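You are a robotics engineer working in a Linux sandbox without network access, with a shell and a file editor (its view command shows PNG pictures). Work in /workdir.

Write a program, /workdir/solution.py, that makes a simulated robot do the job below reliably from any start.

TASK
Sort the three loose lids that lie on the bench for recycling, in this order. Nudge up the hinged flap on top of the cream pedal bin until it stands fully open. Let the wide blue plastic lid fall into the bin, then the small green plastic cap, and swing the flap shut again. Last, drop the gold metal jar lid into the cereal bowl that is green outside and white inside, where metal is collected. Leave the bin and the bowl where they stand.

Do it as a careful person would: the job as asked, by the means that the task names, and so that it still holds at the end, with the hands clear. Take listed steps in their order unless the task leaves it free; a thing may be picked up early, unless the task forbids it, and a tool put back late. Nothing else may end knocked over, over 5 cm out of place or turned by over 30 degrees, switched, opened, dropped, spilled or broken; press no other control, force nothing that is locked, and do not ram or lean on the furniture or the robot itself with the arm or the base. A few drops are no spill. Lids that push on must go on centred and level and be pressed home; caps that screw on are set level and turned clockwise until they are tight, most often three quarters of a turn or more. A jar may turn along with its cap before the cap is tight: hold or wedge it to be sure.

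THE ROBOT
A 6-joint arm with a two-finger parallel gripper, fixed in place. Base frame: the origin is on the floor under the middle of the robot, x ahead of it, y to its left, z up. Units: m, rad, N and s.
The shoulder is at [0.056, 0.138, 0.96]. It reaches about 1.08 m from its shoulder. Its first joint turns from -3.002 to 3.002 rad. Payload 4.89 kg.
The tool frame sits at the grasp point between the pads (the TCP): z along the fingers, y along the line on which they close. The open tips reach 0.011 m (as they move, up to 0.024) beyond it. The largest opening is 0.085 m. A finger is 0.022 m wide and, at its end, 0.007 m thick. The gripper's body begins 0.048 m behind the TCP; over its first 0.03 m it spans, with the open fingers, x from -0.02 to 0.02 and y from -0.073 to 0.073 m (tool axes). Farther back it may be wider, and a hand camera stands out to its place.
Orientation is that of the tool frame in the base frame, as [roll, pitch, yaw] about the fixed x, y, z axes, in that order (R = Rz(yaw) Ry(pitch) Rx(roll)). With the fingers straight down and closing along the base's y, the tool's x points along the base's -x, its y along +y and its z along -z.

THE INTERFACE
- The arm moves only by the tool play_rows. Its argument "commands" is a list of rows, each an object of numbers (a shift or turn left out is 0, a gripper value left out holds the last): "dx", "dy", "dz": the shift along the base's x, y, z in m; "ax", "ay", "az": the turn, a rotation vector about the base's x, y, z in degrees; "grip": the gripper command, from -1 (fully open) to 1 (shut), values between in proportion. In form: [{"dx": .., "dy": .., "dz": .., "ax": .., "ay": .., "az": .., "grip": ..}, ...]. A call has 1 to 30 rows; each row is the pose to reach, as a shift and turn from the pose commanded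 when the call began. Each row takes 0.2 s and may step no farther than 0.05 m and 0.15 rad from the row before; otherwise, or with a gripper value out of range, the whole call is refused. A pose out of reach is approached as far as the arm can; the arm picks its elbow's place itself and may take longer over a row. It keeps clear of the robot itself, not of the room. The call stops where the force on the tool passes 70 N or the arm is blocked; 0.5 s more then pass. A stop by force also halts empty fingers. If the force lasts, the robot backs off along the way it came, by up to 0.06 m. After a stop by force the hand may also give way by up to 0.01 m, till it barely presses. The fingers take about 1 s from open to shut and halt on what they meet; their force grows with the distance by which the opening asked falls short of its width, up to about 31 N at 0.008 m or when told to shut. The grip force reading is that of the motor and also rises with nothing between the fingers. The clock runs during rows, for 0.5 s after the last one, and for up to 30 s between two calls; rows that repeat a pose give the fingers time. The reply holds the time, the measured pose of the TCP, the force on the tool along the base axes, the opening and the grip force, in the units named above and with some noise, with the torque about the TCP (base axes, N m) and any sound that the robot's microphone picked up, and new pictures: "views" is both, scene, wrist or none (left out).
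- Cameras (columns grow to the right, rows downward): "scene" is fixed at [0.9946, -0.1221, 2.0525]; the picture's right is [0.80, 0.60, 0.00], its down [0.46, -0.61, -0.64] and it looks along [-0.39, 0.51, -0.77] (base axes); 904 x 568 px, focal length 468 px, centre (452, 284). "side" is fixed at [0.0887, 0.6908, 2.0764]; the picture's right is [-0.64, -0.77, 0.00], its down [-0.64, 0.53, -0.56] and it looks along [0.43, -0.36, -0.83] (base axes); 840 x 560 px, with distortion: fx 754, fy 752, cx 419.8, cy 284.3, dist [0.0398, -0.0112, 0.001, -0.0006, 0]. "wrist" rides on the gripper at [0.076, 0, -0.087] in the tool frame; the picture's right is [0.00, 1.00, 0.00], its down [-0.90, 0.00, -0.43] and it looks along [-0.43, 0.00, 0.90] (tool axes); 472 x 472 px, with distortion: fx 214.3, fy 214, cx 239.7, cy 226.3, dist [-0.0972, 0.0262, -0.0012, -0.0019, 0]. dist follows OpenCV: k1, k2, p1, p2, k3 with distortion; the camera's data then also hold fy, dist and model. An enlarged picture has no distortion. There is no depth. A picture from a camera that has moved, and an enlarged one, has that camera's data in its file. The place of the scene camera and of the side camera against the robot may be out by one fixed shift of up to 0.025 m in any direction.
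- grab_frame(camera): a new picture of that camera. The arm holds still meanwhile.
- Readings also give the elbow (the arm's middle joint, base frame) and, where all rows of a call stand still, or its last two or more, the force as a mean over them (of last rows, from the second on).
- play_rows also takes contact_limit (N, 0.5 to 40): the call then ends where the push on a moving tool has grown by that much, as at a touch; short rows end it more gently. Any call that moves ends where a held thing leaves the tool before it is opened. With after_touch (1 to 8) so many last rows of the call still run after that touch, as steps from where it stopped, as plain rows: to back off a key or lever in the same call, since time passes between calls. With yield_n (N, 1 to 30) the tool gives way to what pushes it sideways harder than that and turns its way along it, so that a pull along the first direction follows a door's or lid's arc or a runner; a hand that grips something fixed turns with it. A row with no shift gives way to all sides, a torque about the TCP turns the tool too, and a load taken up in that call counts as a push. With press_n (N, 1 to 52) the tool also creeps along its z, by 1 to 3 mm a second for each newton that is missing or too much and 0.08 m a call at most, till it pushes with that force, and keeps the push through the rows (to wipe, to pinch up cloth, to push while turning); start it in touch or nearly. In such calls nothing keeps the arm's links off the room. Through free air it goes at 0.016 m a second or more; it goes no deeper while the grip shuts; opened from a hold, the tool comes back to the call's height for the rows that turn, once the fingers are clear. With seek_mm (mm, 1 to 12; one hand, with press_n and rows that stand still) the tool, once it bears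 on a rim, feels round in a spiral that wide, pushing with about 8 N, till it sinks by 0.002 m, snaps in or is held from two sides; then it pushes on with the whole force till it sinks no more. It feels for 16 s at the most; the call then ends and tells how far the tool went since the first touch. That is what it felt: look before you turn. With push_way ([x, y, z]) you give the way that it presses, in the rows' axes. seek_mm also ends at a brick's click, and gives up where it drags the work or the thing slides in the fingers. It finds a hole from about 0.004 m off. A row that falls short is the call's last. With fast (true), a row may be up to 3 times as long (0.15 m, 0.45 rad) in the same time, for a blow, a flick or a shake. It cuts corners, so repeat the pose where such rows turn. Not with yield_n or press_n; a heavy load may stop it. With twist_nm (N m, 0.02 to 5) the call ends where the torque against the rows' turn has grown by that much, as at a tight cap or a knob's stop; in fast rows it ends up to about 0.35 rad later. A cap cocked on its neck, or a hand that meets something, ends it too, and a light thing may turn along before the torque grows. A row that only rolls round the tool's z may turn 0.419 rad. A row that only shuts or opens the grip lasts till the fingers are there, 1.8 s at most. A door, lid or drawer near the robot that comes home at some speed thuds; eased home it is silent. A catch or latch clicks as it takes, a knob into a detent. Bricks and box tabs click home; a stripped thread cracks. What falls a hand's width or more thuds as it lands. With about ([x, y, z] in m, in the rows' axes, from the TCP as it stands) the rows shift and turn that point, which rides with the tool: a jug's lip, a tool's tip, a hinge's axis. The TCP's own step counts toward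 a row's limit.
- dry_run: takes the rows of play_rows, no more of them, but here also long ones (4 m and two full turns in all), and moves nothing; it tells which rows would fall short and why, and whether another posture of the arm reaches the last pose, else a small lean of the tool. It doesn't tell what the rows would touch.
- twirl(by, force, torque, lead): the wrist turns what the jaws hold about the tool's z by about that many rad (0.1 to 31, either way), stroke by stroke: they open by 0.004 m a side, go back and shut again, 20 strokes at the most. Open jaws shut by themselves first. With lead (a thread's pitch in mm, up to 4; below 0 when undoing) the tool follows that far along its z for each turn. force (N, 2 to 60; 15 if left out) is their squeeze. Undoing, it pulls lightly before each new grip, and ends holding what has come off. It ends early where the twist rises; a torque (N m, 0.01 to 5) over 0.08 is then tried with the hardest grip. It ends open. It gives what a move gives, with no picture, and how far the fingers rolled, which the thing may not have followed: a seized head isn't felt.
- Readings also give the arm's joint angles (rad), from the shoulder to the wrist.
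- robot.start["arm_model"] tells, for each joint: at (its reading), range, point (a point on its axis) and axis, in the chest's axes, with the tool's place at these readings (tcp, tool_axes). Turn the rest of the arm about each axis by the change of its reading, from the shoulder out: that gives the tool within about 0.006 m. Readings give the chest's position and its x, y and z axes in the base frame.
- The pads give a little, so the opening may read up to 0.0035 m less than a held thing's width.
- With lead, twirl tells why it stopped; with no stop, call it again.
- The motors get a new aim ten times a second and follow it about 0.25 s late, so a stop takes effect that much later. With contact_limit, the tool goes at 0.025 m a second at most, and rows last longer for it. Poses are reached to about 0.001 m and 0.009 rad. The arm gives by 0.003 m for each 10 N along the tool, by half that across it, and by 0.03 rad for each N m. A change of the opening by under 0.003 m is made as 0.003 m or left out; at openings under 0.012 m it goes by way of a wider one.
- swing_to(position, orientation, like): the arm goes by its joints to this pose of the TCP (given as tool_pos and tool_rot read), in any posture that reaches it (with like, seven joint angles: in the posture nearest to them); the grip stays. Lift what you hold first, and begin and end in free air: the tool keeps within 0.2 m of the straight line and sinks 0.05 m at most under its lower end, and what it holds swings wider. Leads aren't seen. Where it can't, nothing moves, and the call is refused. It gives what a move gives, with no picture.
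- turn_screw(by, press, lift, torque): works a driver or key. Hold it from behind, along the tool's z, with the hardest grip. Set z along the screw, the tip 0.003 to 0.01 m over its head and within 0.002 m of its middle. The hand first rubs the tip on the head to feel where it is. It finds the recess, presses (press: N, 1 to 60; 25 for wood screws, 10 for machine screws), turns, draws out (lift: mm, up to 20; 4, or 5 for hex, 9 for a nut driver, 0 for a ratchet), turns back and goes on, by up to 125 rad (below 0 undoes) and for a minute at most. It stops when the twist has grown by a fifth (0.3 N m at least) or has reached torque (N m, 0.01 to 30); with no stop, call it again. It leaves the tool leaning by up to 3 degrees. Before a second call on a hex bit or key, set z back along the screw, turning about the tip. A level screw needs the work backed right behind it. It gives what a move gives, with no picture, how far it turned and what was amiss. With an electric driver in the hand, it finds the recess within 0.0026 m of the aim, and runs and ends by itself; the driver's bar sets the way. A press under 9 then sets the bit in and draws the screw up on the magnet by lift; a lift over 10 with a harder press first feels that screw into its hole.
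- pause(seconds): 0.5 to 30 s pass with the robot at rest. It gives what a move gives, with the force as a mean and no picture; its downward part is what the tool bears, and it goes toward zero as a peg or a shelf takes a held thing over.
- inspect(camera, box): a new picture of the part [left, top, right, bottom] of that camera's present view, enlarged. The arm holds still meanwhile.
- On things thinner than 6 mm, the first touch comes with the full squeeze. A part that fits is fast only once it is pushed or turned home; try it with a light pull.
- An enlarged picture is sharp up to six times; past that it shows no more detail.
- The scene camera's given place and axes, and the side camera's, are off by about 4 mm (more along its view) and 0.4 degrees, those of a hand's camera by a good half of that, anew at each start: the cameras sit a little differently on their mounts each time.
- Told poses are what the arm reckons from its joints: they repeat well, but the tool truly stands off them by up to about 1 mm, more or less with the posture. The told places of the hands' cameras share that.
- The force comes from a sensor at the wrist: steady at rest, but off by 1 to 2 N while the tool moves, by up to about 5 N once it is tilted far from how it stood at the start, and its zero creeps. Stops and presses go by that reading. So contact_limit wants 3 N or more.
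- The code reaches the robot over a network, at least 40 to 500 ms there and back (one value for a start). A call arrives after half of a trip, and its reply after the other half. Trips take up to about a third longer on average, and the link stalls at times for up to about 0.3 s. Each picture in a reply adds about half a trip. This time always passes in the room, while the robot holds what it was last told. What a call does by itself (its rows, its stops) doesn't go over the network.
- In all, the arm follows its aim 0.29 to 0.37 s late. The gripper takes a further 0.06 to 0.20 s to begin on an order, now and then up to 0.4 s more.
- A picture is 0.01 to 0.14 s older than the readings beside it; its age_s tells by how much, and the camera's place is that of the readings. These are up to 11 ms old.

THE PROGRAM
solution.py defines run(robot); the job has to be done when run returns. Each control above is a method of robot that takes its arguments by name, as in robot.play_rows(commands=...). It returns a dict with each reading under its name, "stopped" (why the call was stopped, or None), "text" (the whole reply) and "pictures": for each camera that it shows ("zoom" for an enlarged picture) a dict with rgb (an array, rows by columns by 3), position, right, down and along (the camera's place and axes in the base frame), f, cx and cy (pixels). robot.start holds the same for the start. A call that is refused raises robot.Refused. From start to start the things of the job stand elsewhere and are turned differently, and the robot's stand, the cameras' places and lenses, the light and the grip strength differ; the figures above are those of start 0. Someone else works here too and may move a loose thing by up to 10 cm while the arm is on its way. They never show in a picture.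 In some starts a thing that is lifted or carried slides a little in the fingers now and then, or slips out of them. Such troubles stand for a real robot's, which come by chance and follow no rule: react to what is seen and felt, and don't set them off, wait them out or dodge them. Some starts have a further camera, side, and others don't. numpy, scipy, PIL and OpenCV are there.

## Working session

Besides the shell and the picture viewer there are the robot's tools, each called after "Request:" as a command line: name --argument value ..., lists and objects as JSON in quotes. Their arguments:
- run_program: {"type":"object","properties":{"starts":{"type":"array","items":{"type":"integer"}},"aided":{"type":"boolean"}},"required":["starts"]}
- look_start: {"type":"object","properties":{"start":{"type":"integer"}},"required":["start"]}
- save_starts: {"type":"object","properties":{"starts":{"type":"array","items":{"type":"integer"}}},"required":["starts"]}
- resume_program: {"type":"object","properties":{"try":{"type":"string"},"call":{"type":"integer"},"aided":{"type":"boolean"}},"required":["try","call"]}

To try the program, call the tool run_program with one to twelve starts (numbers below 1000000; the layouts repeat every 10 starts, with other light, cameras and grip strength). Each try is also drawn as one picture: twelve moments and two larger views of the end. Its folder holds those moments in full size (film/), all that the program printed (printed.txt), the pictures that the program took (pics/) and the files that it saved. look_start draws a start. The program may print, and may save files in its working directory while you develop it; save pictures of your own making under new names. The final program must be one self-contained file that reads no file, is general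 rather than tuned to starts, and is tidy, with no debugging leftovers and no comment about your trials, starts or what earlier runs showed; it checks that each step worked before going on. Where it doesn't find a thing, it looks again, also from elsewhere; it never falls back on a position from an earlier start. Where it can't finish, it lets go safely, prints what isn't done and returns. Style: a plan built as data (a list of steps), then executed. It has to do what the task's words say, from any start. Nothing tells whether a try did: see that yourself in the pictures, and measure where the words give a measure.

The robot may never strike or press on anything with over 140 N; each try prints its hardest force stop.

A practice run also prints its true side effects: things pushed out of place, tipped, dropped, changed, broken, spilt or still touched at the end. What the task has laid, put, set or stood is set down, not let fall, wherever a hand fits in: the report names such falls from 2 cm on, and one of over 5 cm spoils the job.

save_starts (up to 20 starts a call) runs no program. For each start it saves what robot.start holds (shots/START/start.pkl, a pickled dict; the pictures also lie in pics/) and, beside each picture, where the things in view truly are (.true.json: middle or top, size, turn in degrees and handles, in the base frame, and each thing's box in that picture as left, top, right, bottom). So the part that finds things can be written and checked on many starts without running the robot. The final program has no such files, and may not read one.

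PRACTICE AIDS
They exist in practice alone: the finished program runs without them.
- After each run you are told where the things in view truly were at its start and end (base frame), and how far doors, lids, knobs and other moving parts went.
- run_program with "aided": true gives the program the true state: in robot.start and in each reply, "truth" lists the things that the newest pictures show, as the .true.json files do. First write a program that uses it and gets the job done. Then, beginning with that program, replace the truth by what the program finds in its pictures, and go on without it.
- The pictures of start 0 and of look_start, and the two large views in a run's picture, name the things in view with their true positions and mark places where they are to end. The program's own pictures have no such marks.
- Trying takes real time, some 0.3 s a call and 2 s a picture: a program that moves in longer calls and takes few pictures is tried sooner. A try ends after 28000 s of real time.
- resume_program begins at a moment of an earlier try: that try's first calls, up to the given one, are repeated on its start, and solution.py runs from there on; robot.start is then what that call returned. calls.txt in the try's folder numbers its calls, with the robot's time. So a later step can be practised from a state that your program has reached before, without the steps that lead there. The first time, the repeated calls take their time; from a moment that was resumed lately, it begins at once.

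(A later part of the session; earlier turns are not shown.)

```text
truly, at the end (base frame, m): pedal bin lid middle [0.674, 0.132, 1.263], turned to -0.0 degrees (shut 0.0, open 94.0); lid middle [0.718, 0.144, 0.937], turned -46.0 degrees; pedal bin middle [0.674, 0.131, 1.072], turned 176.0 degrees; lid middle [0.584, 0.123, 0.942], turned -70.0 degrees; lid middle [0.929, -0.251, 0.915], turned -81.0 degrees; cereal bowl middle [0.927, -0.249, 0.934], turned 66.0 degrees; kitchen scale tare button middle [1.114, -0.245, 0.919], slid to -0.0 (shut 0.0, open 0.002); mug middle [0.91, -0.48, 0.947], turned 110.0 degrees; sink stopper middle [1.06, -0.43, 0.917], turned -90.0 degrees; kitchen scale middle [1.2, -0.19, 0.909], turned -90.0 degrees; kettle lid middle [1.129, 0.065, 1.115], turned to -0.0 degrees (shut 0.0, open 82.0); measuring jug middle [1.23, -0.38, 0.972], turned -90.0 degrees; kettle middle [1.13, 0.093, 1.014], turned 90.0 degrees; mug middle [0.9, 0.12, 0.947], turned -120.0 degrees; kettle base middle [1.13, 0.062, 0.911], turned 90.0 degrees
truly, parts that move: pedal bin lid turns from 0 (shut) to 94 (open) degrees: -0 at the start, -0 to 94 on the way, -0 at the end; pedal turns from 0 (shut) to 6 (open) degrees: -0 at the start, -0 to -0 on the way, -0 at the end; toaster browning dial turns from 0 (shut) to 250 (open) degrees: 100 at the start, 100 to 100 on the way, 100 at the end; toaster cancel button slides from 0 (shut) to 2 (open) mm: -0 at the start, -0 to -0 on the way, -0 at the end; cutlery drawer slides from 0 (shut) to 380 (open) mm: 0.1 at the start, 0.1 to 0.1 on the way, 0.1 at the end; kitchen scale tare button slides from 0 (shut) to 2 (open) mm: -0 at the start, -0 to -0 on the way, -0 at the end; kettle lid turns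 from 0 (shut) to 82 (open) degrees: -0 at the start, -0 to -0 on the way, -0 at the end
2, -0.7] w 0.0365 31.5  
  t 100.1 [0.6804, -0.0857, 1.555] F [0.6, -0.9, 0.0] w 0.0365 31.8  
  t 104.2 [0.6754, 0.1522, 1.3244] F [-0.1, -0.7, 1.1] w 0.0365 32.0  
   flap 94.0
   MOVED green cap [ 0.69  -0.151  0.909] [0.686, 0.152, 1.311] 40
  t 105.9 [0.6755, 0.1522, 1.3244] F [0.3, -0.5, 0.8] w 0.0851 0.1  ['heard: thud']
  t 107.1 [0.6755, 0.1522, 1.3244] F [0.3, -0.6, 0.9] w 0.0851 0.1  
   flap 94.0
   MOVED green cap [0.686 0.152 1.311] [0.584, 0.123, 0.942] 90
  t 109.1 [0.6855, 0.1512, 1.3544] F [-0.2, -0.4, -0.3] w 0.0851 0.1  
   flap 94.0
  t 110.7 [0.6855, 0.1512, 1.3546] F [-0.3, -0.9, -0.1] w 0.0346 0.0  
  t 114.1 [0.6738, 0.0844, 1.5245] F [0.4, -0.3, 0.2] w 0.0346 0.1  
  t 117.3 [0.5636, -0.0012, 1.5058] F [1.6, 1.0, 1.1] w 0.0346 0.2  
  t 120.8 [0.6285, -0.007, 1.5054] F [0.7, 0.9, 0.4] w 0.0346 0.0  
  t 124.6 [0.6372, 0.117, 1.4857] F [1.3, 0.8, 0.8] w 0.0349 0.2  
  t 128.7 [0.648, 0.2708, 1.2927] F [0.5, 1.0, 0.1] w 0.0349 0.8  
  t 132.4 [0.6481, 0.2754, 1.2509] F [1.7, 0.8, 1.5] w 0.0346 0.2  
  t 134.3 [0.5836, 0.2806, 1.2508] F [2.0, 0.9, 0.7] w 0.0346 0.0  
   flap -0.0
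  t 138.7 [0.5065, 0.0993, 1.4306] F [0.4, -0.6, 0.0] w 0.0346 0.0  
   flap -0.0
  t 143.3 [0.9201, -0.2456, 1.1482] F [-0.1, 0.1, -0.4] w 0.0346 0.1  
   flap -0.0
  t 145.0 [0.9198, -0.2454, 1.1479] F [0.6, -0.3, 0.3] w 0.0848 0.1  
  t 147.1 [0.7297, -0.2503, 1.0499] F [0.4, -0.5, 0.3] w 0.0848 0.0  
   flap -0.0
  t 148.7 [0.7305, -0.2502, 0.9698] F [-0.2, -0.7, 0.3] w 0.0848 0.0  
   flap -0.0
  t 149.9 [0.7298, -0.2493, 0.947] F [-0.3, -0.2, 0.1] w 0.0848 0.1  
  t 151.8 [0.7298, -0.2507, 0.9217] F [-0.1, -0.3, 0.0] w 0.0848 0.1  
  t 153.2 [0.7298, -0.2505, 0.9217] F [-0.2, -0.5, 0.3] w 0.0608 31.4  
   flap -0.0
  t 155.4 [0.7298, -0.2495, 1.0499] F [0.1, -0.4, -0.3] w 0.0608 31.3  
  t 158.4 [0.9197, -0.2454, 1.148] F [-0.1, -0.8, 0.3] w 0.0605 31.2  
   flap -0.0
   MOVED gold lid [ 0.729 -0.251  0.907] [0.925, -0.249, 1.135] 24
bowl 20 0.05
  t 160.1 [0.9271, -0.2492, 1.0803] F [0.0, -0.4, 0.6] w 0.0605 31.4  
  t 162.0 [0.9266, -0.2486, 0.9796] F [0.3, -0.4, 0.3] w 0.0605 31.8  
  t 163.9 [0.9278, -0.2495, 0.9497] F [0.3, -0.8, 1.1] w 0.0605 32.0  
  t 165.2 [0.9278, -0.2495, 0.9497] F [0.4, -0.7, 0.9] w 0.0723 0.0  
   flap -0.0
   MOVED gold lid [ 0.925 -0.249  1.135] [0.929, -0.251, 0.915] 0
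  t 167.3 [0.9265, -0.249, 1.0799] F [-0.1, -0.8, 0.2] w 0.0723 0.2  
  t 168.4 [0.919, -0.2457, 1.1483] F [-0.2, 0.0, -0.3] w 0.0723 0.2  
   flap -0.0

start 4: the program ran to its end; ended at 193 s after 112 calls; force stops 0; side effects: none; picture: runs/008_start4/film.png
truly, at the start (base frame, m): pedal bin lid middle [0.515, 0.446, 1.263], turned to -0.0 degrees (shut 0.0, open 94.0); lid middle [0.87, 0.092, 0.913], turned -45.0 degrees; pedal bin middle [0.516, 0.445, 1.072], turned -135.0 degrees; lid middle [0.7, 0.205, 0.909], turned -45.0 degrees; lid middle [0.799, 0.163, 0.907], turned -45.0 degrees; cereal bowl middle [0.81, 0.347, 0.934], turned -143.0 degrees
truly, at the end (base frame, m): pedal bin lid middle [0.515, 0.446, 1.263], turned to -0.0 degrees (shut 0.0, open 94.0); lid middle [0.438, 0.438, 0.937], turned -134.0 degrees; pedal bin middle [0.516, 0.445, 1.072], turned -135.0 degrees; lid middle [0.522, 0.465, 0.933], turned -17.0 degrees; lid middle [0.81, 0.346, 0.915], turned -33.0 degrees; cereal bowl middle [0.81, 0.347, 0.934], turned -143.0 degrees; kettle lid middle [0.858, 0.668, 1.115], turned to -0.0 degrees (shut 0.0, open 82.0); kitchen scale tare button middle [1.067, 0.438, 0.919], slid to -0.0 (shut 0.0, open 0.002); mug middle [0.658, 0.544, 0.947], turned -75.0 degrees; kettle middle [0.839, 0.688, 1.014], turned 135.0 degrees; kitchen scale middle [1.089, 0.537, 0.909], turned -45.0 degrees; kettle base middle [0.861, 0.666, 0.911], turned 135.0 degrees; mug middle [1.089, 0.127, 0.947], turned 155.0 degrees; sink stopper middle [1.16, 0.269, 0.917], turned -45.0 degrees; measuring jug middle [1.245, 0.424, 0.972], turned -45.0 degrees
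truly, parts that move: pedal bin lid turns from 0 (shut) to 94 (open) degrees: -0 at the start, -0 to 94 on the way, -0 at the end; pedal turns from 0 (shut) to 6 (open) degrees: -0 at the start, -0 to -0 on the way, -0 at the end; toaster browning dial turns from 0 (shut) to 250 (open) degrees: 100 at the start, 100 to 100 on the way, 100 at the end; toaster cancel button slides from 0 (shut) to 2 (open) mm: -0 at the start, -0 to -0 on the way, -0 at the end; toaster lever slides from 0 (shut) to 76 (open) mm: -0 at the start, -0 to -0 on the way, -0 at the end; cutlery drawer slides from 0 (shut) to 380 (open) mm: 0.1 at the start, 0.1 to 0.1 on the way, 0.1 at the end; kitchen scale tare button slides from 0 (shut) to 2 (open) mm: -0 at the start, -0 to -0 on the way, -0 at the end; kettle lid turns from 0 (shut) to 82 (open) degrees: -0 at the start, -0 to -0 on the way, -0 at the end
2, 0.2047, 1.05] F [0.6, -0.5, -1.0] w 0.0365 30.6  
  t 118.7 [0.6631, 0.2536, 1.5432] F [0.6, 0.2, -2.3] w 0.0365 30.3  
  t 122.8 [0.5023, 0.4605, 1.3249] F [1.1, 0.2, -0.8] w 0.0365 30.7  
   flap 94.0
   MOVED green cap [0.7   0.205 0.909] [0.512, 0.466, 1.312] 40
  t 124.9 [0.5024, 0.4605, 1.3248] F [1.3, 0.4, -0.6] w 0.0848 0.0  ['heard: thud']
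  t 126.1 [0.5024, 0.4605, 1.3248] F [1.2, 0.3, -0.8] w 0.0848 0.1  
   flap 94.0
   MOVED green cap [0.512 0.466 1.312] [0.522, 0.465, 0.933] 0
  t 128.2 [0.5292, 0.4789, 1.3526] F [0.2, 0.3, -1.2] w 0.0848 0.0  
   flap 94.0
  t 130.3 [0.5291, 0.4787, 1.3527] F [0.4, 0.1, -1.0] w 0.0344 0.0  
  t 134.1 [0.5577, 0.3936, 1.5248] F [1.0, 0.1, -1.2] w 0.0344 0.1  
  t 137.3 [0.5637, 0.2754, 1.5551] F [0.5, 0.3, -1.1] w 0.0344 0.1  
  t 140.8 [0.6013, 0.3179, 1.523] F [0.7, -0.4, -0.7] w 0.0344 0.0  
  t 145.4 [0.5013, 0.4135, 1.498] F [1.2, 0.4, -1.5] w 0.0344 0.1  
  t 149.7 [0.3926, 0.5196, 1.2929] F [0.3, -0.4, -1.6] w 0.0344 0.5  
  t 153.5 [0.3899, 0.521, 1.2513] F [1.1, 0.6, -1.0] w 0.0344 0.0  
  t 155.6 [0.345, 0.4755, 1.2504] F [1.4, 0.1, -1.0] w 0.0344 0.1  
   flap -0.0
  t 160.2 [0.3865, 0.3353, 1.4301] F [0.3, 0.6, -1.6] w 0.0344 0.1  
   flap -0.0
  t 164.8 [0.8356, 0.3537, 1.1461] F [1.0, -0.3, -1.3] w 0.0344 0.1  
   flap -0.0
  t 166.8 [0.8356, 0.3538, 1.1463] F [0.6, 0.1, -1.6] w 0.0851 0.1  
  t 169.1 [0.7985, 0.1633, 1.0501] F [0.0, -0.2, -0.5] w 0.0851 0.0  
   flap -0.0
  t 171.0 [0.7992, 0.1631, 0.9704] F [0.1, 0.1, -0.7] w 0.0851 0.1  
   flap -0.0
  t 172.5 [0.7993, 0.1631, 0.947] F [-0.5, 0.1, -0.8] w 0.0851 0.0  
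  t 174.5 [0.7992, 0.1629, 0.9219] F [-0.4, 0.0, -0.4] w 0.0851 0.1  
  t 176.2 [0.7992, 0.1629, 0.9218] F [-0.4, 0.1, -0.6] w 0.0605 30.8  
   flap -0.0
  t 178.7 [0.7985, 0.1631, 1.0498] F [-0.4, 0.6, -0.8] w 0.0605 30.4  
  t 181.4 [0.8352, 0.3534, 1.1468] F [0.1, 0.3, -1.4] w 0.0605 31.2  
   flap -0.0
   MOVED gold lid [0.799 0.162 0.907] [0.839, 0.354, 1.132] 15
bowl 0 0.05
  t 183.4 [0.8094, 0.3473, 1.0791] F [-0.1, 0.2, 0.0] w 0.0605 31.2  
  t 185.3 [0.8103, 0.3474, 0.9809] F [0.7, -0.2, -1.2] w 0.0605 30.8  
  t 187.6 [0.8104, 0.3466, 0.9494] F [0.2, 0.0, -0.5] w 0.0605 30.7  
  t 189.0 [0.8104, 0.3466, 0.9495] F [0.3, 0.2, -0.4] w 0.0728 0.0  
   flap -0.0
   MOVED gold lid [0.839 0.354 1.132] [0.81, 0.346, 0.915] 0
  t 191.5 [0.81, 0.3467, 1.0807] F [0.1, -0.4, -1.4] w 0.0728 0.1  
  t 193.1 [0.8346, 0.3541, 1.1458] F [-0.1, 0.9, -1.6] w 0.0728 0.0  
   flap -0.0

start 5: the program ran to its end; ended at 191 s after 104 calls; force stops 0; side effects: none; picture: runs/008_start5/film.png
truly, at the start (base frame, m): pedal bin lid middle [0.404, 0.533, 1.263], turned to -0.0 degrees (shut 0.0, open 94.0); lid middle [0.87, 0.163, 0.913], turned -45.0 degrees; pedal bin middle [0.405, 0.532, 1.072], turned -138.0 degrees; lid middle [0.7, 0.276, 0.909], turned -45.0 degrees; lid middle [0.799, 0.233, 0.907], turned -45.0 degrees; cereal bowl middle [0.81, 0.447, 0.934], turned 88.0 degrees
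truly, at the end (base frame, m): pedal bin lid middle [0.404, 0.533, 1.263], turned to -0.0 degrees (shut 0.0, open 94.0); lid middle [0.362, 0.485, 0.937], turned -40.0 degrees; pedal bin middle [0.405, 0.532, 1.072], turned -138.0 degrees; lid middle [0.434, 0.579, 0.933], turned -5.0 degrees; lid middle [0.813, 0.449, 0.915], turned -31.0 degrees; cereal bowl middle [0.81, 0.447, 0.934], turned 88.0 degrees; kettle lid middle [0.858, 0.739, 1.115], turned to -0.0 degrees (shut 0.0, open 82.0); mug middle [0.658, 0.615, 0.947], turned -75.0 degrees; kettle middle [0.839, 0.759, 1.014], turned 135.0 degrees; kitchen scale tare button middle [1.067, 0.508, 0.919], slid to -0.0 (shut 0.0, open 0.002); kettle base middle [0.861, 0.737, 0.911], turned 135.0 degrees; kitchen scale middle [1.089, 0.608, 0.909], turned -45.0 degrees; mug middle [1.089, 0.198, 0.947], turned 155.0 degrees; sink stopper middle [1.16, 0.339, 0.917], turned -45.0 degrees
truly, parts that move: pedal bin lid turns from 0 (shut) to 94 (open) degrees: -0 at the start, -0 to 94 on the way, -0 at the end; pedal turns from 0 (shut) to 6 (open) degrees: -0 at the start, -0 to -0 on the way, -0 at the end; toaster browning dial turns from 0 (shut) to 250 (open) degrees: 100 at the start, 100 to 100 on the way, 100 at the end; toaster cancel button slides from 0 (shut) to 2 (open) mm: -0 at the start, -0 to -0 on the way, -0 at the end; cutlery drawer slides from 0 (shut) to 380 (open) mm: 0.1 at the start, 0.1 to 0.1 on the way, 0.1 at the end; kitchen scale tare button slides from 0 (shut) to 2 (open) mm: -0 at the start, -0 to -0 on the way, -0 at the end; towel drawer slides from 0 (shut) to 380 (open) mm: 0 at the start, 0 to 0 on the way, 0 at the end; kettle lid turns from 0 (shut) to 82 (open) degrees: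 -0 at the start, -0 to -0 on the way, -0 at the end
0.6997, 0.2758, 1.05] F [0.0, 0.5, 0.1] w 0.0365 44.9  
  t 113.8 [0.6023, 0.3699, 1.5414] F [1.4, -0.2, -1.7] w 0.0365 44.7  
  t 118.1 [0.3907, 0.5476, 1.3246] F [1.4, -0.4, -0.6] w 0.0365 44.8  
   flap 94.0
   MOVED green cap [0.7   0.276 0.909] [0.398, 0.556, 1.312] 40
  t 120.3 [0.3908, 0.5478, 1.325] F [0.9, -0.3, -0.1] w 0.0853 0.1  ['heard: thud']
  t 121.7 [0.3908, 0.5478, 1.325] F [0.9, -0.3, -0.7] w 0.0853 0.1  
   flap 94.0
   MOVED green cap [0.398 0.556 1.312] [0.434, 0.579, 0.933] 0
  t 124.0 [0.3982, 0.5555, 1.3546] F [0.4, 0.4, -0.1] w 0.0853 0.1  
   flap 94.0
  t 126.2 [0.398, 0.5554, 1.3544] F [0.1, 0.1, 0.0] w 0.0345 0.1  
  t 130.2 [0.4463, 0.4991, 1.5199] F [1.2, -0.5, -0.9] w 0.0345 0.2  
  t 133.4 [0.423, 0.3608, 1.5062] F [1.2, -0.1, -1.0] w 0.0345 0.0  
  t 137.1 [0.4716, 0.4044, 1.5055] F [0.8, 0.0, -1.5] w 0.0345 0.1  
  t 141.1 [0.3887, 0.4963, 1.4854] F [0.9, -0.3, -1.5] w 0.0345 0.5  
  t 145.4 [0.2863, 0.6109, 1.2929] F [0.5, 0.4, -1.6] w 0.0348 0.8  
  t 149.3 [0.2841, 0.6156, 1.2508] F [1.1, -0.3, -1.1] w 0.0345 0.0  
  t 151.4 [0.2337, 0.5722, 1.251] F [0.4, 0.4, -1.3] w 0.0345 0.1  
   flap -0.0
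  t 156.3 [0.3014, 0.3972, 1.4302] F [1.1, -0.9, -0.4] w 0.0345 0.1  
   flap -0.0
  t 161.1 [0.8028, 0.4436, 1.1479] F [0.8, -0.7, -0.6] w 0.0345 0.0  
   flap -0.0
  t 163.3 [0.8026, 0.4438, 1.148] F [0.9, -0.7, -0.4] w 0.0853 0.0  
  t 165.6 [0.7988, 0.2331, 1.0502] F [0.2, -0.6, -0.1] w 0.0853 0.1  
   flap -0.0
  t 167.7 [0.7991, 0.233, 0.9701] F [0.8, 0.3, -0.2] w 0.0853 0.1  
   flap -0.0
  t 169.2 [0.7992, 0.2334, 0.9463] F [-0.3, -0.3, 0.5] w 0.0853 0.1  
  t 171.1 [0.7985, 0.2328, 0.9215] F [0.1, -0.1, -0.1] w 0.0853 0.1  
  t 173.0 [0.7985, 0.2328, 0.9217] F [0.1, -0.2, 0.1] w 0.0605 44.7  
   flap -0.0
  t 175.9 [0.7984, 0.233, 1.0506] F [0.4, 0.2, -0.5] w 0.0605 44.2  
  t 178.7 [0.8029, 0.4443, 1.1473] F [1.3, -1.3, -0.8] w 0.0605 45.0  
   flap -0.0
   MOVED gold lid [0.799 0.233 0.907] [0.809, 0.447, 1.135] 25
bowl 10 0.05
  t 181.0 [0.8106, 0.4461, 1.0808] F [0.8, -0.2, -0.2] w 0.0605 44.5  
  t 183.1 [0.8097, 0.4469, 0.9795] F [0.5, -0.2, 0.3] w 0.0605 44.8  
  t 185.2 [0.8097, 0.447, 0.95] F [0.6, -0.1, 0.1] w 0.0605 45.0  
  t 186.7 [0.8097, 0.447, 0.9502] F [0.5, 0.0, 0.1] w 0.072 0.0  
   flap -0.0
   MOVED gold lid [0.809 0.447 1.135] [0.813, 0.449, 0.915] 0
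  t 189.3 [0.81, 0.4472, 1.0799] F [0.5, -0.7, -0.4] w 0.072 0.0  
  t 190.8 [0.8027, 0.4438, 1.1473] F [0.5, -0.8, -0.4] w 0.072 0.0  
   flap -0.0

start 6: the program crashed; ended at 98 s after 61 calls; force stops 0; side effects: none; picture: runs/008_start6/film.png
truly, at the start (base frame, m): pedal bin lid middle [0.672, 0.05, 1.263], turned to -0.0 degrees (shut 0.0, open 94.0); lid middle [0.73, -0.5, 0.913], turned -90.0 degrees; pedal bin middle [0.672, 0.051, 1.072], turned -10.0 degrees; lid middle [0.69, -0.3, 0.909], turned -90.0 degrees; lid middle [0.73, -0.4, 0.907], turned -90.0 degrees; cereal bowl middle [0.938, -0.405, 0.934], turned -43.0 degrees; pedal middle [0.646, -0.097, 0.939], turned to -0.0 degrees (shut 0.0, open 6.0)
truly, at the end (base frame, m): pedal bin lid middle [0.702, 0.198, 1.374], turned to 94.0 degrees (shut 0.0, open 94.0); lid middle [0.606, 0.044, 0.937], turned -134.0 degrees; pedal bin middle [0.673, 0.053, 1.072], turned -11.0 degrees; lid middle [0.708, 0.025, 0.933], turned -65.0 degrees; lid middle [0.73, -0.4, 0.907], turned -90.0 degrees; cereal bowl middle [0.938, -0.405, 0.934], turned -43.0 degrees
truly, parts that move: pedal bin lid turns from 0 (shut) to 94 (open) degrees: -0 at the start, -0 to 94 on the way, 94 at the end; pedal turns from 0 (shut) to 6 (open) degrees: -0 at the start, -0 to -0 on the way, -0 at the end; cutlery drawer slides from 0 (shut) to 380 (open) mm: 0.1 at the start, 0.1 to 0.1 on the way, 0.1 at the end; kitchen scale tare button slides from 0 (shut) to 2 (open) mm: -0 at the start, -0 to -0 on the way, -0 at the end; towel drawer slides from 0 (shut) to 380 (open) mm: 0 at the start, 0 to 0 on the way, 0 at the end
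.0
  t 70.9 [0.6901, -0.3002, 0.9706] F [0.2, 0.3, 0.0] w 0.0853 0.1  
   flap 94.0
  t 71.9 [0.6899, -0.3, 0.951] F [-0.3, 0.2, 0.3] w 0.0853 0.0  
  t 73.6 [0.6898, -0.3001, 0.9263] F [-0.4, 0.2, -0.4] w 0.0853 0.0  
  t 75.6 [0.6898, -0.3001, 0.9262] F [-0.4, 0.0, -0.5] w 0.0365 40.1  
   flap 94.0
  t 77.8 [0.6899, -0.3, 1.0503] F [0.1, -0.1, -0.1] w 0.0365 39.6  
  t 82.2 [0.6695, 0.0304, 1.3253] F [-0.1, -0.9, -0.8] w 0.0365 39.8  
   flap 94.0
   MOVED green cap [ 0.69  -0.3    0.909] [0.681, 0.028, 1.312] 40
  t 84.1 [0.6694, 0.0303, 1.3252] F [-0.3, -1.0, -0.8] w 0.0853 0.0  ['heard: thud']
  t 85.2 [0.6694, 0.0303, 1.3252] F [0.0, -0.9, -0.6] w 0.0853 0.0  
   flap 94.0
   MOVED green cap [0.681 0.028 1.312] [0.707, 0.023, 0.933] 0
  t 87.0 [0.725, 0.0205, 1.3184] F [-0.3, 0.7, 0.2] w 0.0853 0.0  
   flap 94.0
  t 88.7 [0.7249, 0.0204, 1.3183] F [-1.0, 0.2, -0.6] w 0.0336 0.0  
  t 92.3 [0.7474, 0.063, 1.5089] F [0.6, -1.4, -1.4] w 0.0336 0.2  
  t 95.4 [0.5954, 0.1949, 1.5066] F [1.5, -2.7, -2.8] w 0.0336 0.0  
  t 98.2 [0.6362, 0.1881, 1.5061] F [1.7, -2.5, -2.7] w 0.0336 0.1 stopped in row 11: the force on the tool changed by as much as was asked; the commanded pose now lies on the row's line, as far along as the tool got ["stopped in row 11: the force on the tool changed by as much as was asked; the commanded pose now lies on the row's line, as far along as the tool got"]
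Traceback (most recent call last):
  File "solution.py", line 505, in run
    j.carry(BLUE_LID,j.to_bin); j.carry(GREEN_CAP,j.to_bin); j.shut(); j.look_bin(); j.snap('binAshut')
                                                             ~~~~~~^^
  File "solution.py", line 464, in shut
    h=s.hand; f=s.f; h.set_opening(f.OPENING); h.travel(f.pose(s.stop,f.BACK)); h.move([f.pose(s.stop)],step=.005,contact_limit=5)
                                                                                ~~~~~~^^^^^^^^^^^^^^^^^^^^^^^^^^^^^^^^^^^^^^^^^^^^
  File "solution.py", line 350, in move
    raise Trouble("the arm stopped short: %s" % (self.reply["stopped"] or "out of reach"))
<run_path>.Trouble: the arm stopped short: stopped in row 11: the force on the tool changed by as much as was asked; the commanded pose now lies on the row's line, as far along as the tool got

start 7: the program ran to its end; ended at 207 s after 112 calls; force stops 0; side effects: none; picture: runs/008_start7/film.png
truly, at the start (base frame, m): pedal bin lid middle [0.48, 0.482, 1.263], turned to -0.0 degrees (shut 0.0, open 94.0); lid middle [0.834, 0.127, 0.913], turned -45.0 degrees; pedal bin middle [0.481, 0.481, 1.072], turned -135.0 degrees; lid middle [0.665, 0.24, 0.909], turned -45.0 degrees; lid middle [0.764, 0.198, 0.907], turned -45.0 degrees; cereal bowl middle [0.905, 0.362, 0.934], turned -122.0 degrees
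truly, at the end (base frame, m): pedal bin lid middle [0.48, 0.482, 1.263], turned to -0.0 degrees (shut 0.0, open 94.0); lid middle [0.417, 0.44, 0.937], turned -69.0 degrees; pedal bin middle [0.481, 0.481, 1.072], turned -135.0 degrees; lid middle [0.503, 0.542, 0.933], turned -16.0 degrees; lid middle [0.909, 0.363, 0.915], turned -33.0 degrees; cereal bowl middle [0.905, 0.362, 0.934], turned -122.0 degrees; kitchen scale tare button middle [1.032, 0.473, 0.919], slid to -0.0 (shut 0.0, open 0.002); mug middle [1.054, 0.163, 0.947], turned 155.0 degrees; sink stopper middle [1.124, 0.304, 0.917], turned -45.0 degrees; kettle lid middle [0.823, 0.704, 1.115], turned to -0.0 degrees (shut 0.0, open 82.0); kitchen scale middle [1.054, 0.573, 0.909], turned -45.0 degrees; measuring jug middle [1.209, 0.46, 0.972], turned -45.0 degrees; kettle middle [0.804, 0.724, 1.014], turned 135.0 degrees; mug middle [0.622, 0.58, 0.947], turned -75.0 degrees; kettle base middle [0.826, 0.701, 0.911], turned 135.0 degrees; kettle base plug middle [1.038, 0.783, 1.06], turned -45.0 degrees
truly, parts that move: pedal bin lid turns from 0 (shut) to 94 (open) degrees: -0 at the start, -0 to 94 on the way, -0 at the end; pedal turns from 0 (shut) to 6 (open) degrees: -0 at the start, -0 to -0 on the way, -0 at the end; toaster browning dial turns from 0 (shut) to 250 (open) degrees: 100 at the start, 100 to 100 on the way, 100 at the end; toaster cancel button slides from 0 (shut) to 2 (open) mm: -0 at the start, -0 to -0 on the way, -0 at the end; toaster lever slides from 0 (shut) to 76 (open) mm: -0 at the start, -0 to -0 on the way, -0 at the end; cutlery drawer slides from 0 (shut) to 380 (open) mm: 0.1 at the start, 0.1 to 0.1 on the way, 0.1 at the end; kitchen scale tare button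 slides from 0 (shut) to 2 (open) mm: -0 at the start, -0 to -0 on the way, -0 at the end; kettle lid turns from 0 (shut) to 82 (open) degrees: -0 at the start, -0 to -0 on the way, -0 at the end
0.6648, 0.2399, 1.0502] F [0.0, -0.7, -0.6] w 0.0363 36.5  
  t 127.1 [0.6325, 0.2758, 1.5419] F [-2.2, 1.4, 0.8] w 0.0363 36.8  
  t 131.2 [0.4657, 0.4948, 1.3246] F [-0.7, 1.8, 0.5] w 0.0363 37.6  
   flap 94.0
   MOVED green cap [0.665 0.24  0.909] [0.474, 0.501, 1.311] 40
  t 133.6 [0.466, 0.4946, 1.3247] F [-0.4, 1.6, 0.8] w 0.0851 0.1  ['heard: thud']
  t 134.9 [0.466, 0.4946, 1.3247] F [-0.5, 1.4, 0.7] w 0.0851 0.1  
   flap 94.0
   MOVED green cap [0.474 0.501 1.311] [0.503, 0.542, 0.933] 0
  t 137.3 [0.4909, 0.5159, 1.3533] F [-0.6, 1.1, 0.6] w 0.0851 0.1  
   flap 94.0
  t 139.6 [0.491, 0.5162, 1.3525] F [0.0, 0.6, 0.1] w 0.0345 0.0  
  t 143.4 [0.5033, 0.4438, 1.5214] F [0.9, 3.0, 0.0] w 0.0345 0.1  
  t 146.8 [0.5274, 0.3108, 1.555] F [-0.2, 3.4, 0.4] w 0.0345 0.0  
  t 150.3 [0.5656, 0.3518, 1.523] F [-0.2, 3.5, 0.3] w 0.0345 0.0  
  t 154.9 [0.4646, 0.449, 1.4979] F [-1.0, 3.8, 0.6] w 0.0345 0.2  
  t 159.3 [0.3567, 0.5549, 1.2931] F [-1.3, 4.6, -0.4] w 0.0345 0.6  
  t 163.2 [0.3544, 0.5559, 1.2509] F [-1.2, 4.5, 0.8] w 0.0345 0.1  
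  t 165.4 [0.3089, 0.5108, 1.2511] F [-1.1, 4.5, -0.4] w 0.0345 0.0  
   flap -0.0
  t 170.4 [0.3585, 0.3605, 1.4305] F [-0.7, 1.8, -0.1] w 0.0345 0.0  
   flap -0.0
  t 175.5 [0.8979, 0.3595, 1.1473] F [-1.2, 0.3, 0.7] w 0.0345 0.1  
   flap -0.0
  t 177.8 [0.8979, 0.3595, 1.1473] F [-1.3, 0.4, 1.3] w 0.0849 0.0  
  t 180.2 [0.7636, 0.198, 1.0503] F [-0.4, -0.3, -0.1] w 0.0849 0.1  
   flap -0.0
  t 182.3 [0.7645, 0.1983, 0.9701] F [-0.2, -0.6, 0.5] w 0.0849 0.0  
   flap -0.0
  t 184.1 [0.7641, 0.1982, 0.9468] F [0.1, 0.0, 0.0] w 0.0849 0.0  
  t 186.2 [0.7638, 0.1983, 0.922] F [-0.7, -0.3, -0.2] w 0.0849 0.1  
  t 187.9 [0.7638, 0.1983, 0.922] F [-0.6, -0.1, 0.0] w 0.0605 36.9  
   flap -0.0
  t 190.7 [0.7638, 0.1972, 1.0494] F [-1.0, -0.1, -0.8] w 0.0605 36.5  
  t 193.9 [0.8965, 0.3601, 1.1483] F [-1.7, 0.1, 0.8] w 0.0605 36.7  
   flap -0.0
   MOVED gold lid [0.764 0.198 0.907] [0.903, 0.361, 1.134] 25
bowl 20 0.05
  t 196.2 [0.9053, 0.3622, 1.0798] F [-1.2, -0.1, 0.6] w 0.0605 36.6  
  t 198.3 [0.9049, 0.3617, 0.9802] F [-0.9, -0.1, 0.4] w 0.0605 36.7  
  t 200.7 [0.905, 0.3619, 0.9506] F [-1.1, 0.0, 0.7] w 0.0605 37.2  
  t 202.2 [0.905, 0.3618, 0.95] F [-1.2, 0.6, 0.9] w 0.072 0.0  
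   flap -0.0
   MOVED gold lid [0.903 0.361 1.134] [0.909, 0.363, 0.915] 0
  t 205.0 [0.9052, 0.3623, 1.0803] F [-1.5, 0.3, 0.3] w 0.0725 0.0  
  t 206.3 [0.8966, 0.3598, 1.1472] F [-1.4, 0.2, 0.7] w 0.072 0.2  
   flap -0.0

start 8: the program ran to its end; ended at 206 s after 116 calls; force stops 0; side effects: none; picture: runs/008_start8/film.png
truly, at the start (base frame, m): pedal bin lid middle [0.438, 0.499, 1.263], turned to -0.0 degrees (shut 0.0, open 94.0); lid middle [0.87, 0.163, 0.913], turned -45.0 degrees; pedal bin middle [0.438, 0.5, 1.072], turned 47.0 degrees; lid middle [0.7, 0.276, 0.909], turned -45.0 degrees; lid middle [0.799, 0.233, 0.907], turned -45.0 degrees; cereal bowl middle [0.908, 0.447, 0.934], turned 86.0 degrees; pedal middle [0.547, 0.398, 0.939], turned to -0.0 degrees (shut 0.0, open 6.0)
truly, at the end (base frame, m): pedal bin lid middle [0.438, 0.499, 1.263], turned to -0.0 degrees (shut 0.0, open 94.0); pedal bin middle [0.438, 0.5, 1.072], turned 47.0 degrees; lid middle [0.341, 0.502, 0.933], turned -25.0 degrees; lid middle [0.91, 0.449, 0.915], turned -26.0 degrees; cereal bowl middle [0.908, 0.447, 0.934], turned 86.0 degrees; kettle lid middle [0.858, 0.739, 1.115], turned to -0.0 degrees (shut 0.0, open 82.0); kitchen scale tare button middle [1.067, 0.508, 0.919], slid to -0.0 (shut 0.0, open 0.002); mug middle [0.658, 0.615, 0.947], turned -75.0 degrees; kettle middle [0.839, 0.759, 1.014], turned 135.0 degrees; kitchen scale middle [1.089, 0.608, 0.909], turned -45.0 degrees; pedal middle [0.547, 0.398, 0.939], turned to -0.0 degrees (shut 0.0, open 6.0); kettle base middle [0.861, 0.737, 0.911], turned 135.0 degrees; sink stopper middle [1.16, 0.339, 0.917], turned -45.0 degrees; mug middle [1.089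, 0.198, 0.947], turned 155.0 degrees; measuring jug middle [1.245, 0.495, 0.972], turned -45.0 degrees; kettle base plug middle [1.073, 0.819, 1.06], turned -45.0 degrees
truly, parts that move: pedal bin lid turns from 0 (shut) to 94 (open) degrees: -0 at the start, -0 to 94 on the way, -0 at the end; pedal turns from 0 (shut) to 6 (open) degrees: -0 at the start, -0 to -0 on the way, -0 at the end; cutlery drawer slides from 0 (shut) to 380 (open) mm: 0.1 at the start, 0.1 to 0.1 on the way, 0.1 at the end; kitchen scale tare button slides from 0 (shut) to 2 (open) mm: -0 at the start, -0 to -0 on the way, -0 at the end; kettle lid turns from 0 (shut) to 82 (open) degrees: -0 at the start, -0 to -0 on the way, -0 at the end; toaster browning dial turns from 0 (shut) to 250 (open) degrees: 100 at the start, 100 to 100 on the way, 100 at the end

  t 123.4 [0.7144, 0.4312, 1.0494] F [0.0, 0.1, -0.3] w 0.0359 28.9  
  t 128.0 [0.4532, 0.4852, 1.3252] F [-1.3, -0.1, 1.7] w 0.0359 29.2  
   flap 94.0
   MOVED green cap [0.715 0.431 0.909] [0.461, 0.492, 1.312] 140
  t 130.3 [0.4533, 0.4853, 1.3249] F [-1.0, 0.2, 1.5] w 0.0848 0.1  ['heard: thud']
  t 131.7 [0.4533, 0.4853, 1.3249] F [-1.0, 0.0, 1.4] w 0.0848 0.1  
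   flap 94.0
   MOVED blue lid [0.495 0.49  0.937] [0.502, 0.489, 0.937] 0
   MOVED green cap [0.461 0.492 1.312] [0.341, 0.502, 0.933] 180
  t 134.2 [0.4975, 0.5215, 1.3194] F [0.0, -0.1, 0.5] w 0.0848 0.1  
   flap 94.0
  t 136.7 [0.4972, 0.5213, 1.3195] F [0.2, 0.0, 0.4] w 0.0341 0.0  
  t 140.4 [0.4629, 0.5723, 1.5106] F [-1.4, 0.6, 2.0] w 0.0335 0.1  
  t 143.7 [0.2659, 0.5212, 1.5068] F [-1.6, 1.3, 4.1] w 0.0341 0.1  
  t 147.4 [0.3112, 0.57, 1.5051] F [-1.4, 0.8, 3.9] w 0.0341 0.0  
  t 151.5 [0.4006, 0.4851, 1.486] F [-1.4, 0.4, 3.7] w 0.0341 0.2  
  t 155.8 [0.5145, 0.3793, 1.2923] F [-1.7, 0.8, 3.0] w 0.0341 1.0  
  t 159.7 [0.5181, 0.3763, 1.2514] F [-1.5, 1.0, 4.1] w 0.0341 0.0  
  t 161.8 [0.4735, 0.3294, 1.2505] F [-1.3, 0.9, 3.7] w 0.0341 0.1  
   flap -0.0
  t 167.4 [0.3264, 0.3707, 1.4304] F [-1.0, 0.2, 1.1] w 0.0341 0.1  
   flap -0.0
  t 173.4 [0.8673, 0.4332, 1.1435] F [-0.9, 0.0, 0.9] w 0.0341 0.1  
   flap -0.0
  t 175.7 [0.8674, 0.4332, 1.1434] F [-0.9, -0.2, 1.0] w 0.0848 0.0  
  t 178.2 [0.7989, 0.233, 1.05] F [0.2, 0.3, 0.1] w 0.0848 0.0  
   flap -0.0
  t 180.3 [0.7986, 0.2331, 0.9706] F [0.2, -0.1, 0.6] w 0.0848 0.0  
   flap -0.0
  t 182.0 [0.7988, 0.2331, 0.9467] F [0.2, -0.2, 0.4] w 0.0848 0.1  
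  t 183.9 [0.7993, 0.2322, 0.9214] F [0.6, 0.0, 0.5] w 0.0848 0.1  
  t 185.6 [0.7992, 0.2322, 0.9217] F [0.2, -0.1, 1.1] w 0.0603 28.4  
   flap -0.0
  t 188.3 [0.7991, 0.2336, 1.0494] F [0.3, 0.2, 0.0] w 0.0603 28.7  
  t 191.9 [0.8683, 0.4315, 1.1434] F [-1.1, 0.2, 0.7] w 0.0603 29.1  
   flap -0.0
   MOVED gold lid [0.799 0.232 0.907] [0.876, 0.434, 1.131] 34
bowl 30 0.06
  t 194.4 [0.9082, 0.447, 1.08] F [-0.5, 0.0, 0.8] w 0.0603 28.9  
  t 196.3 [0.9081, 0.447, 0.9901] F [-0.7, -0.3, 1.2] w 0.0603 29.3  
  t 199.4 [0.9078, 0.4479, 0.9608] F [-0.4, 0.0, 0.6] w 0.0603 29.0  
  t 200.7 [0.9079, 0.4481, 0.9598] F [-0.3, -0.1, 1.2] w 0.0723 0.1  
   flap -0.0
   MOVED gold lid [0.876 0.434 1.131] [0.91, 0.449, 0.915] 0
  t 203.6 [0.9078, 0.4464, 1.08] F [-0.6, -0.5, 0.5] w 0.0723 0.0  
  t 205.1 [0.8676, 0.4329, 1.1434] F [-0.7, -0.5, 0.9] w 0.0723 0.0  
   flap -0.0

start 9: the program ran to its end; ended at 201 s after 112 calls; force stops 0; side effects: none; picture: runs/008_start9/film.png
truly, at the start (base frame, m): pedal bin lid middle [0.445, 0.517, 1.263], turned to -0.0 degrees (shut 0.0, open 94.0); lid middle [0.799, 0.163, 0.913], turned -45.0 degrees; pedal bin middle [0.445, 0.516, 1.072], turned -135.0 degrees; lid middle [0.629, 0.276, 0.909], turned -45.0 degrees; lid middle [0.728, 0.233, 0.907], turned -45.0 degrees; cereal bowl middle [0.849, 0.438, 0.934], turned 42.0 degrees
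truly, at the end (base frame, m): pedal bin lid middle [0.445, 0.517, 1.263], turned to -0.0 degrees (shut 0.0, open 94.0); lid middle [0.395, 0.471, 0.937], turned -48.0 degrees; pedal bin middle [0.445, 0.516, 1.072], turned -135.0 degrees; lid middle [0.448, 0.545, 0.933], turned -17.0 degrees; lid middle [0.853, 0.44, 0.915], turned -33.0 degrees; cereal bowl middle [0.849, 0.438, 0.934], turned 42.0 degrees; kitchen scale tare button middle [0.996, 0.508, 0.919], slid to -0.0 (shut 0.0, open 0.002); kettle lid middle [0.788, 0.739, 1.115], turned to -0.0 degrees (shut 0.0, open 82.0); kitchen scale middle [1.018, 0.608, 0.909], turned -45.0 degrees; sink stopper middle [1.089, 0.339, 0.917], turned -45.0 degrees; kettle middle [0.768, 0.759, 1.014], turned 135.0 degrees; mug middle [1.018, 0.198, 0.947], turned 155.0 degrees; measuring jug middle [1.174, 0.495, 0.972], turned -45.0 degrees; mug middle [0.587, 0.615, 0.947], turned -75.0 degrees; kettle base middle [0.791, 0.737, 0.911], turned 135.0 degrees; kettle base plug middle [1.002, 0.819, 1.06], turned -45.0 degrees
truly, parts that move: pedal bin lid turns from 0 (shut) to 94 (open) degrees: -0 at the start, -0 to 94 on the way, -0 at the end; pedal turns from 0 (shut) to 6 (open) degrees: -0 at the start, -0 to -0 on the way, -0 at the end; toaster browning dial turns from 0 (shut) to 250 (open) degrees: 100 at the start, 100 to 100 on the way, 100 at the end; toaster cancel button slides from 0 (shut) to 2 (open) mm: -0 at the start, -0 to -0 on the way, -0 at the end; toaster lever slides from 0 (shut) to 76 (open) mm: -0 at the start, -0 to -0 on the way, -0 at the end; cutlery drawer slides from 0 (shut) to 380 (open) mm: 0.1 at the start, 0.1 to 0.1 on the way, 0.1 at the end; kitchen scale tare button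 slides from 0 (shut) to 2 (open) mm: -0 at the start, -0 to -0 on the way, -0 at the end; towel drawer slides from 0 (shut) to 380 (open) mm: 0 at the start, 0 to 0 on the way, 0 at the end
495] F [-0.5, 0.0, -0.2] w 0.0364 35.7  
  t 123.3 [0.608, 0.2946, 1.5413] F [-3.7, -0.9, 5.8] w 0.0364 36.0  
  t 127.6 [0.43, 0.5304, 1.3247] F [-2.1, -1.3, 3.1] w 0.0364 35.6  
   flap 94.0
   MOVED green cap [0.629 0.276 0.909] [0.439, 0.539, 1.312] 40
  t 129.9 [0.4301, 0.5304, 1.3247] F [-2.0, -1.1, 3.3] w 0.0851 0.1  ['heard: thud']
  t 131.2 [0.4301, 0.5304, 1.3247] F [-1.9, -1.1, 3.3] w 0.0851 0.0  
   flap 94.0
   MOVED green cap [0.439 0.539 1.312] [0.448, 0.545, 0.933] 0
  t 133.3 [0.4388, 0.5387, 1.3544] F [-0.8, -0.8, 1.0] w 0.0851 0.1  
   flap 94.0
  t 135.5 [0.439, 0.5388, 1.3541] F [-0.6, -0.7, 1.1] w 0.0339 0.0  
  t 139.3 [0.4718, 0.4413, 1.5515] F [-3.1, -0.2, 3.8] w 0.0339 0.1  
  t 142.6 [0.4803, 0.3442, 1.5308] F [-3.9, 0.1, 5.3] w 0.0339 0.0  
  t 146.3 [0.5266, 0.3872, 1.5143] F [-4.2, 0.0, 5.0] w 0.0339 0.0  
  t 150.8 [0.4297, 0.4819, 1.4916] F [-4.6, 0.6, 5.6] w 0.0339 0.4  
  t 155.1 [0.3227, 0.59, 1.2924] F [-5.3, 1.1, 4.8] w 0.0339 0.7  
  t 159.0 [0.3191, 0.5917, 1.2517] F [-4.9, 1.4, 5.4] w 0.0339 0.2  
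  t 161.1 [0.2732, 0.5468, 1.2505] F [-4.8, 1.9, 5.3] w 0.0339 0.0  
   flap -0.0
  t 166.1 [0.3338, 0.3885, 1.4304] F [-1.3, -1.5, 2.3] w 0.0339 0.0  
   flap -0.0
  t 170.9 [0.8413, 0.435, 1.1479] F [-1.4, -1.3, 2.1] w 0.0339 0.1  
   flap -0.0
  t 173.2 [0.8412, 0.4349, 1.1477] F [-1.5, -1.3, 2.4] w 0.0851 0.1  
  t 175.9 [0.7287, 0.2329, 1.0507] F [-0.7, 0.1, -0.1] w 0.0851 0.1  
   flap -0.0
  t 178.0 [0.7279, 0.2324, 0.9698] F [-0.5, -0.2, 0.2] w 0.0851 0.1  
   flap -0.0
  t 179.6 [0.7279, 0.2335, 0.9466] F [0.0, -0.1, -0.3] w 0.0851 0.1  
  t 181.5 [0.7277, 0.2333, 0.9225] F [-0.3, -0.2, 0.1] w 0.0851 0.1  
  t 183.2 [0.7278, 0.2336, 0.9213] F [-0.5, 0.2, -0.3] w 0.0605 35.9  
   flap -0.0
  t 185.9 [0.7278, 0.2326, 1.0508] F [-0.5, -0.2, -0.7] w 0.0605 35.5  
  t 188.9 [0.8412, 0.4352, 1.1475] F [-1.5, -1.7, 2.2] w 0.0605 35.7  
   flap -0.0
   MOVED gold lid [0.728 0.234 0.907] [0.847, 0.437, 1.135] 25
bowl 20 0.05
  t 191.1 [0.849, 0.4376, 1.0799] F [-1.1, -1.2, 2.0] w 0.0605 35.9  
  t 193.0 [0.8491, 0.4377, 0.9807] F [-1.2, -1.3, 2.0] w 0.0605 35.0  
  t 195.3 [0.8491, 0.4385, 0.9493] F [-1.1, -1.4, 1.8] w 0.0605 36.3  
  t 196.8 [0.849, 0.4385, 0.9493] F [-1.4, -1.4, 2.0] w 0.0725 0.0  
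   flap -0.0
   MOVED gold lid [0.847 0.437 1.135] [0.853, 0.44, 0.915] 0
  t 199.4 [0.8492, 0.4382, 1.0801] F [-0.8, -1.5, 1.8] w 0.0725 0.1  
  t 200.8 [0.8406, 0.4345, 1.1483] F [-1.5, -1.5, 1.9] w 0.0725 0.1  
   flap -0.0
```

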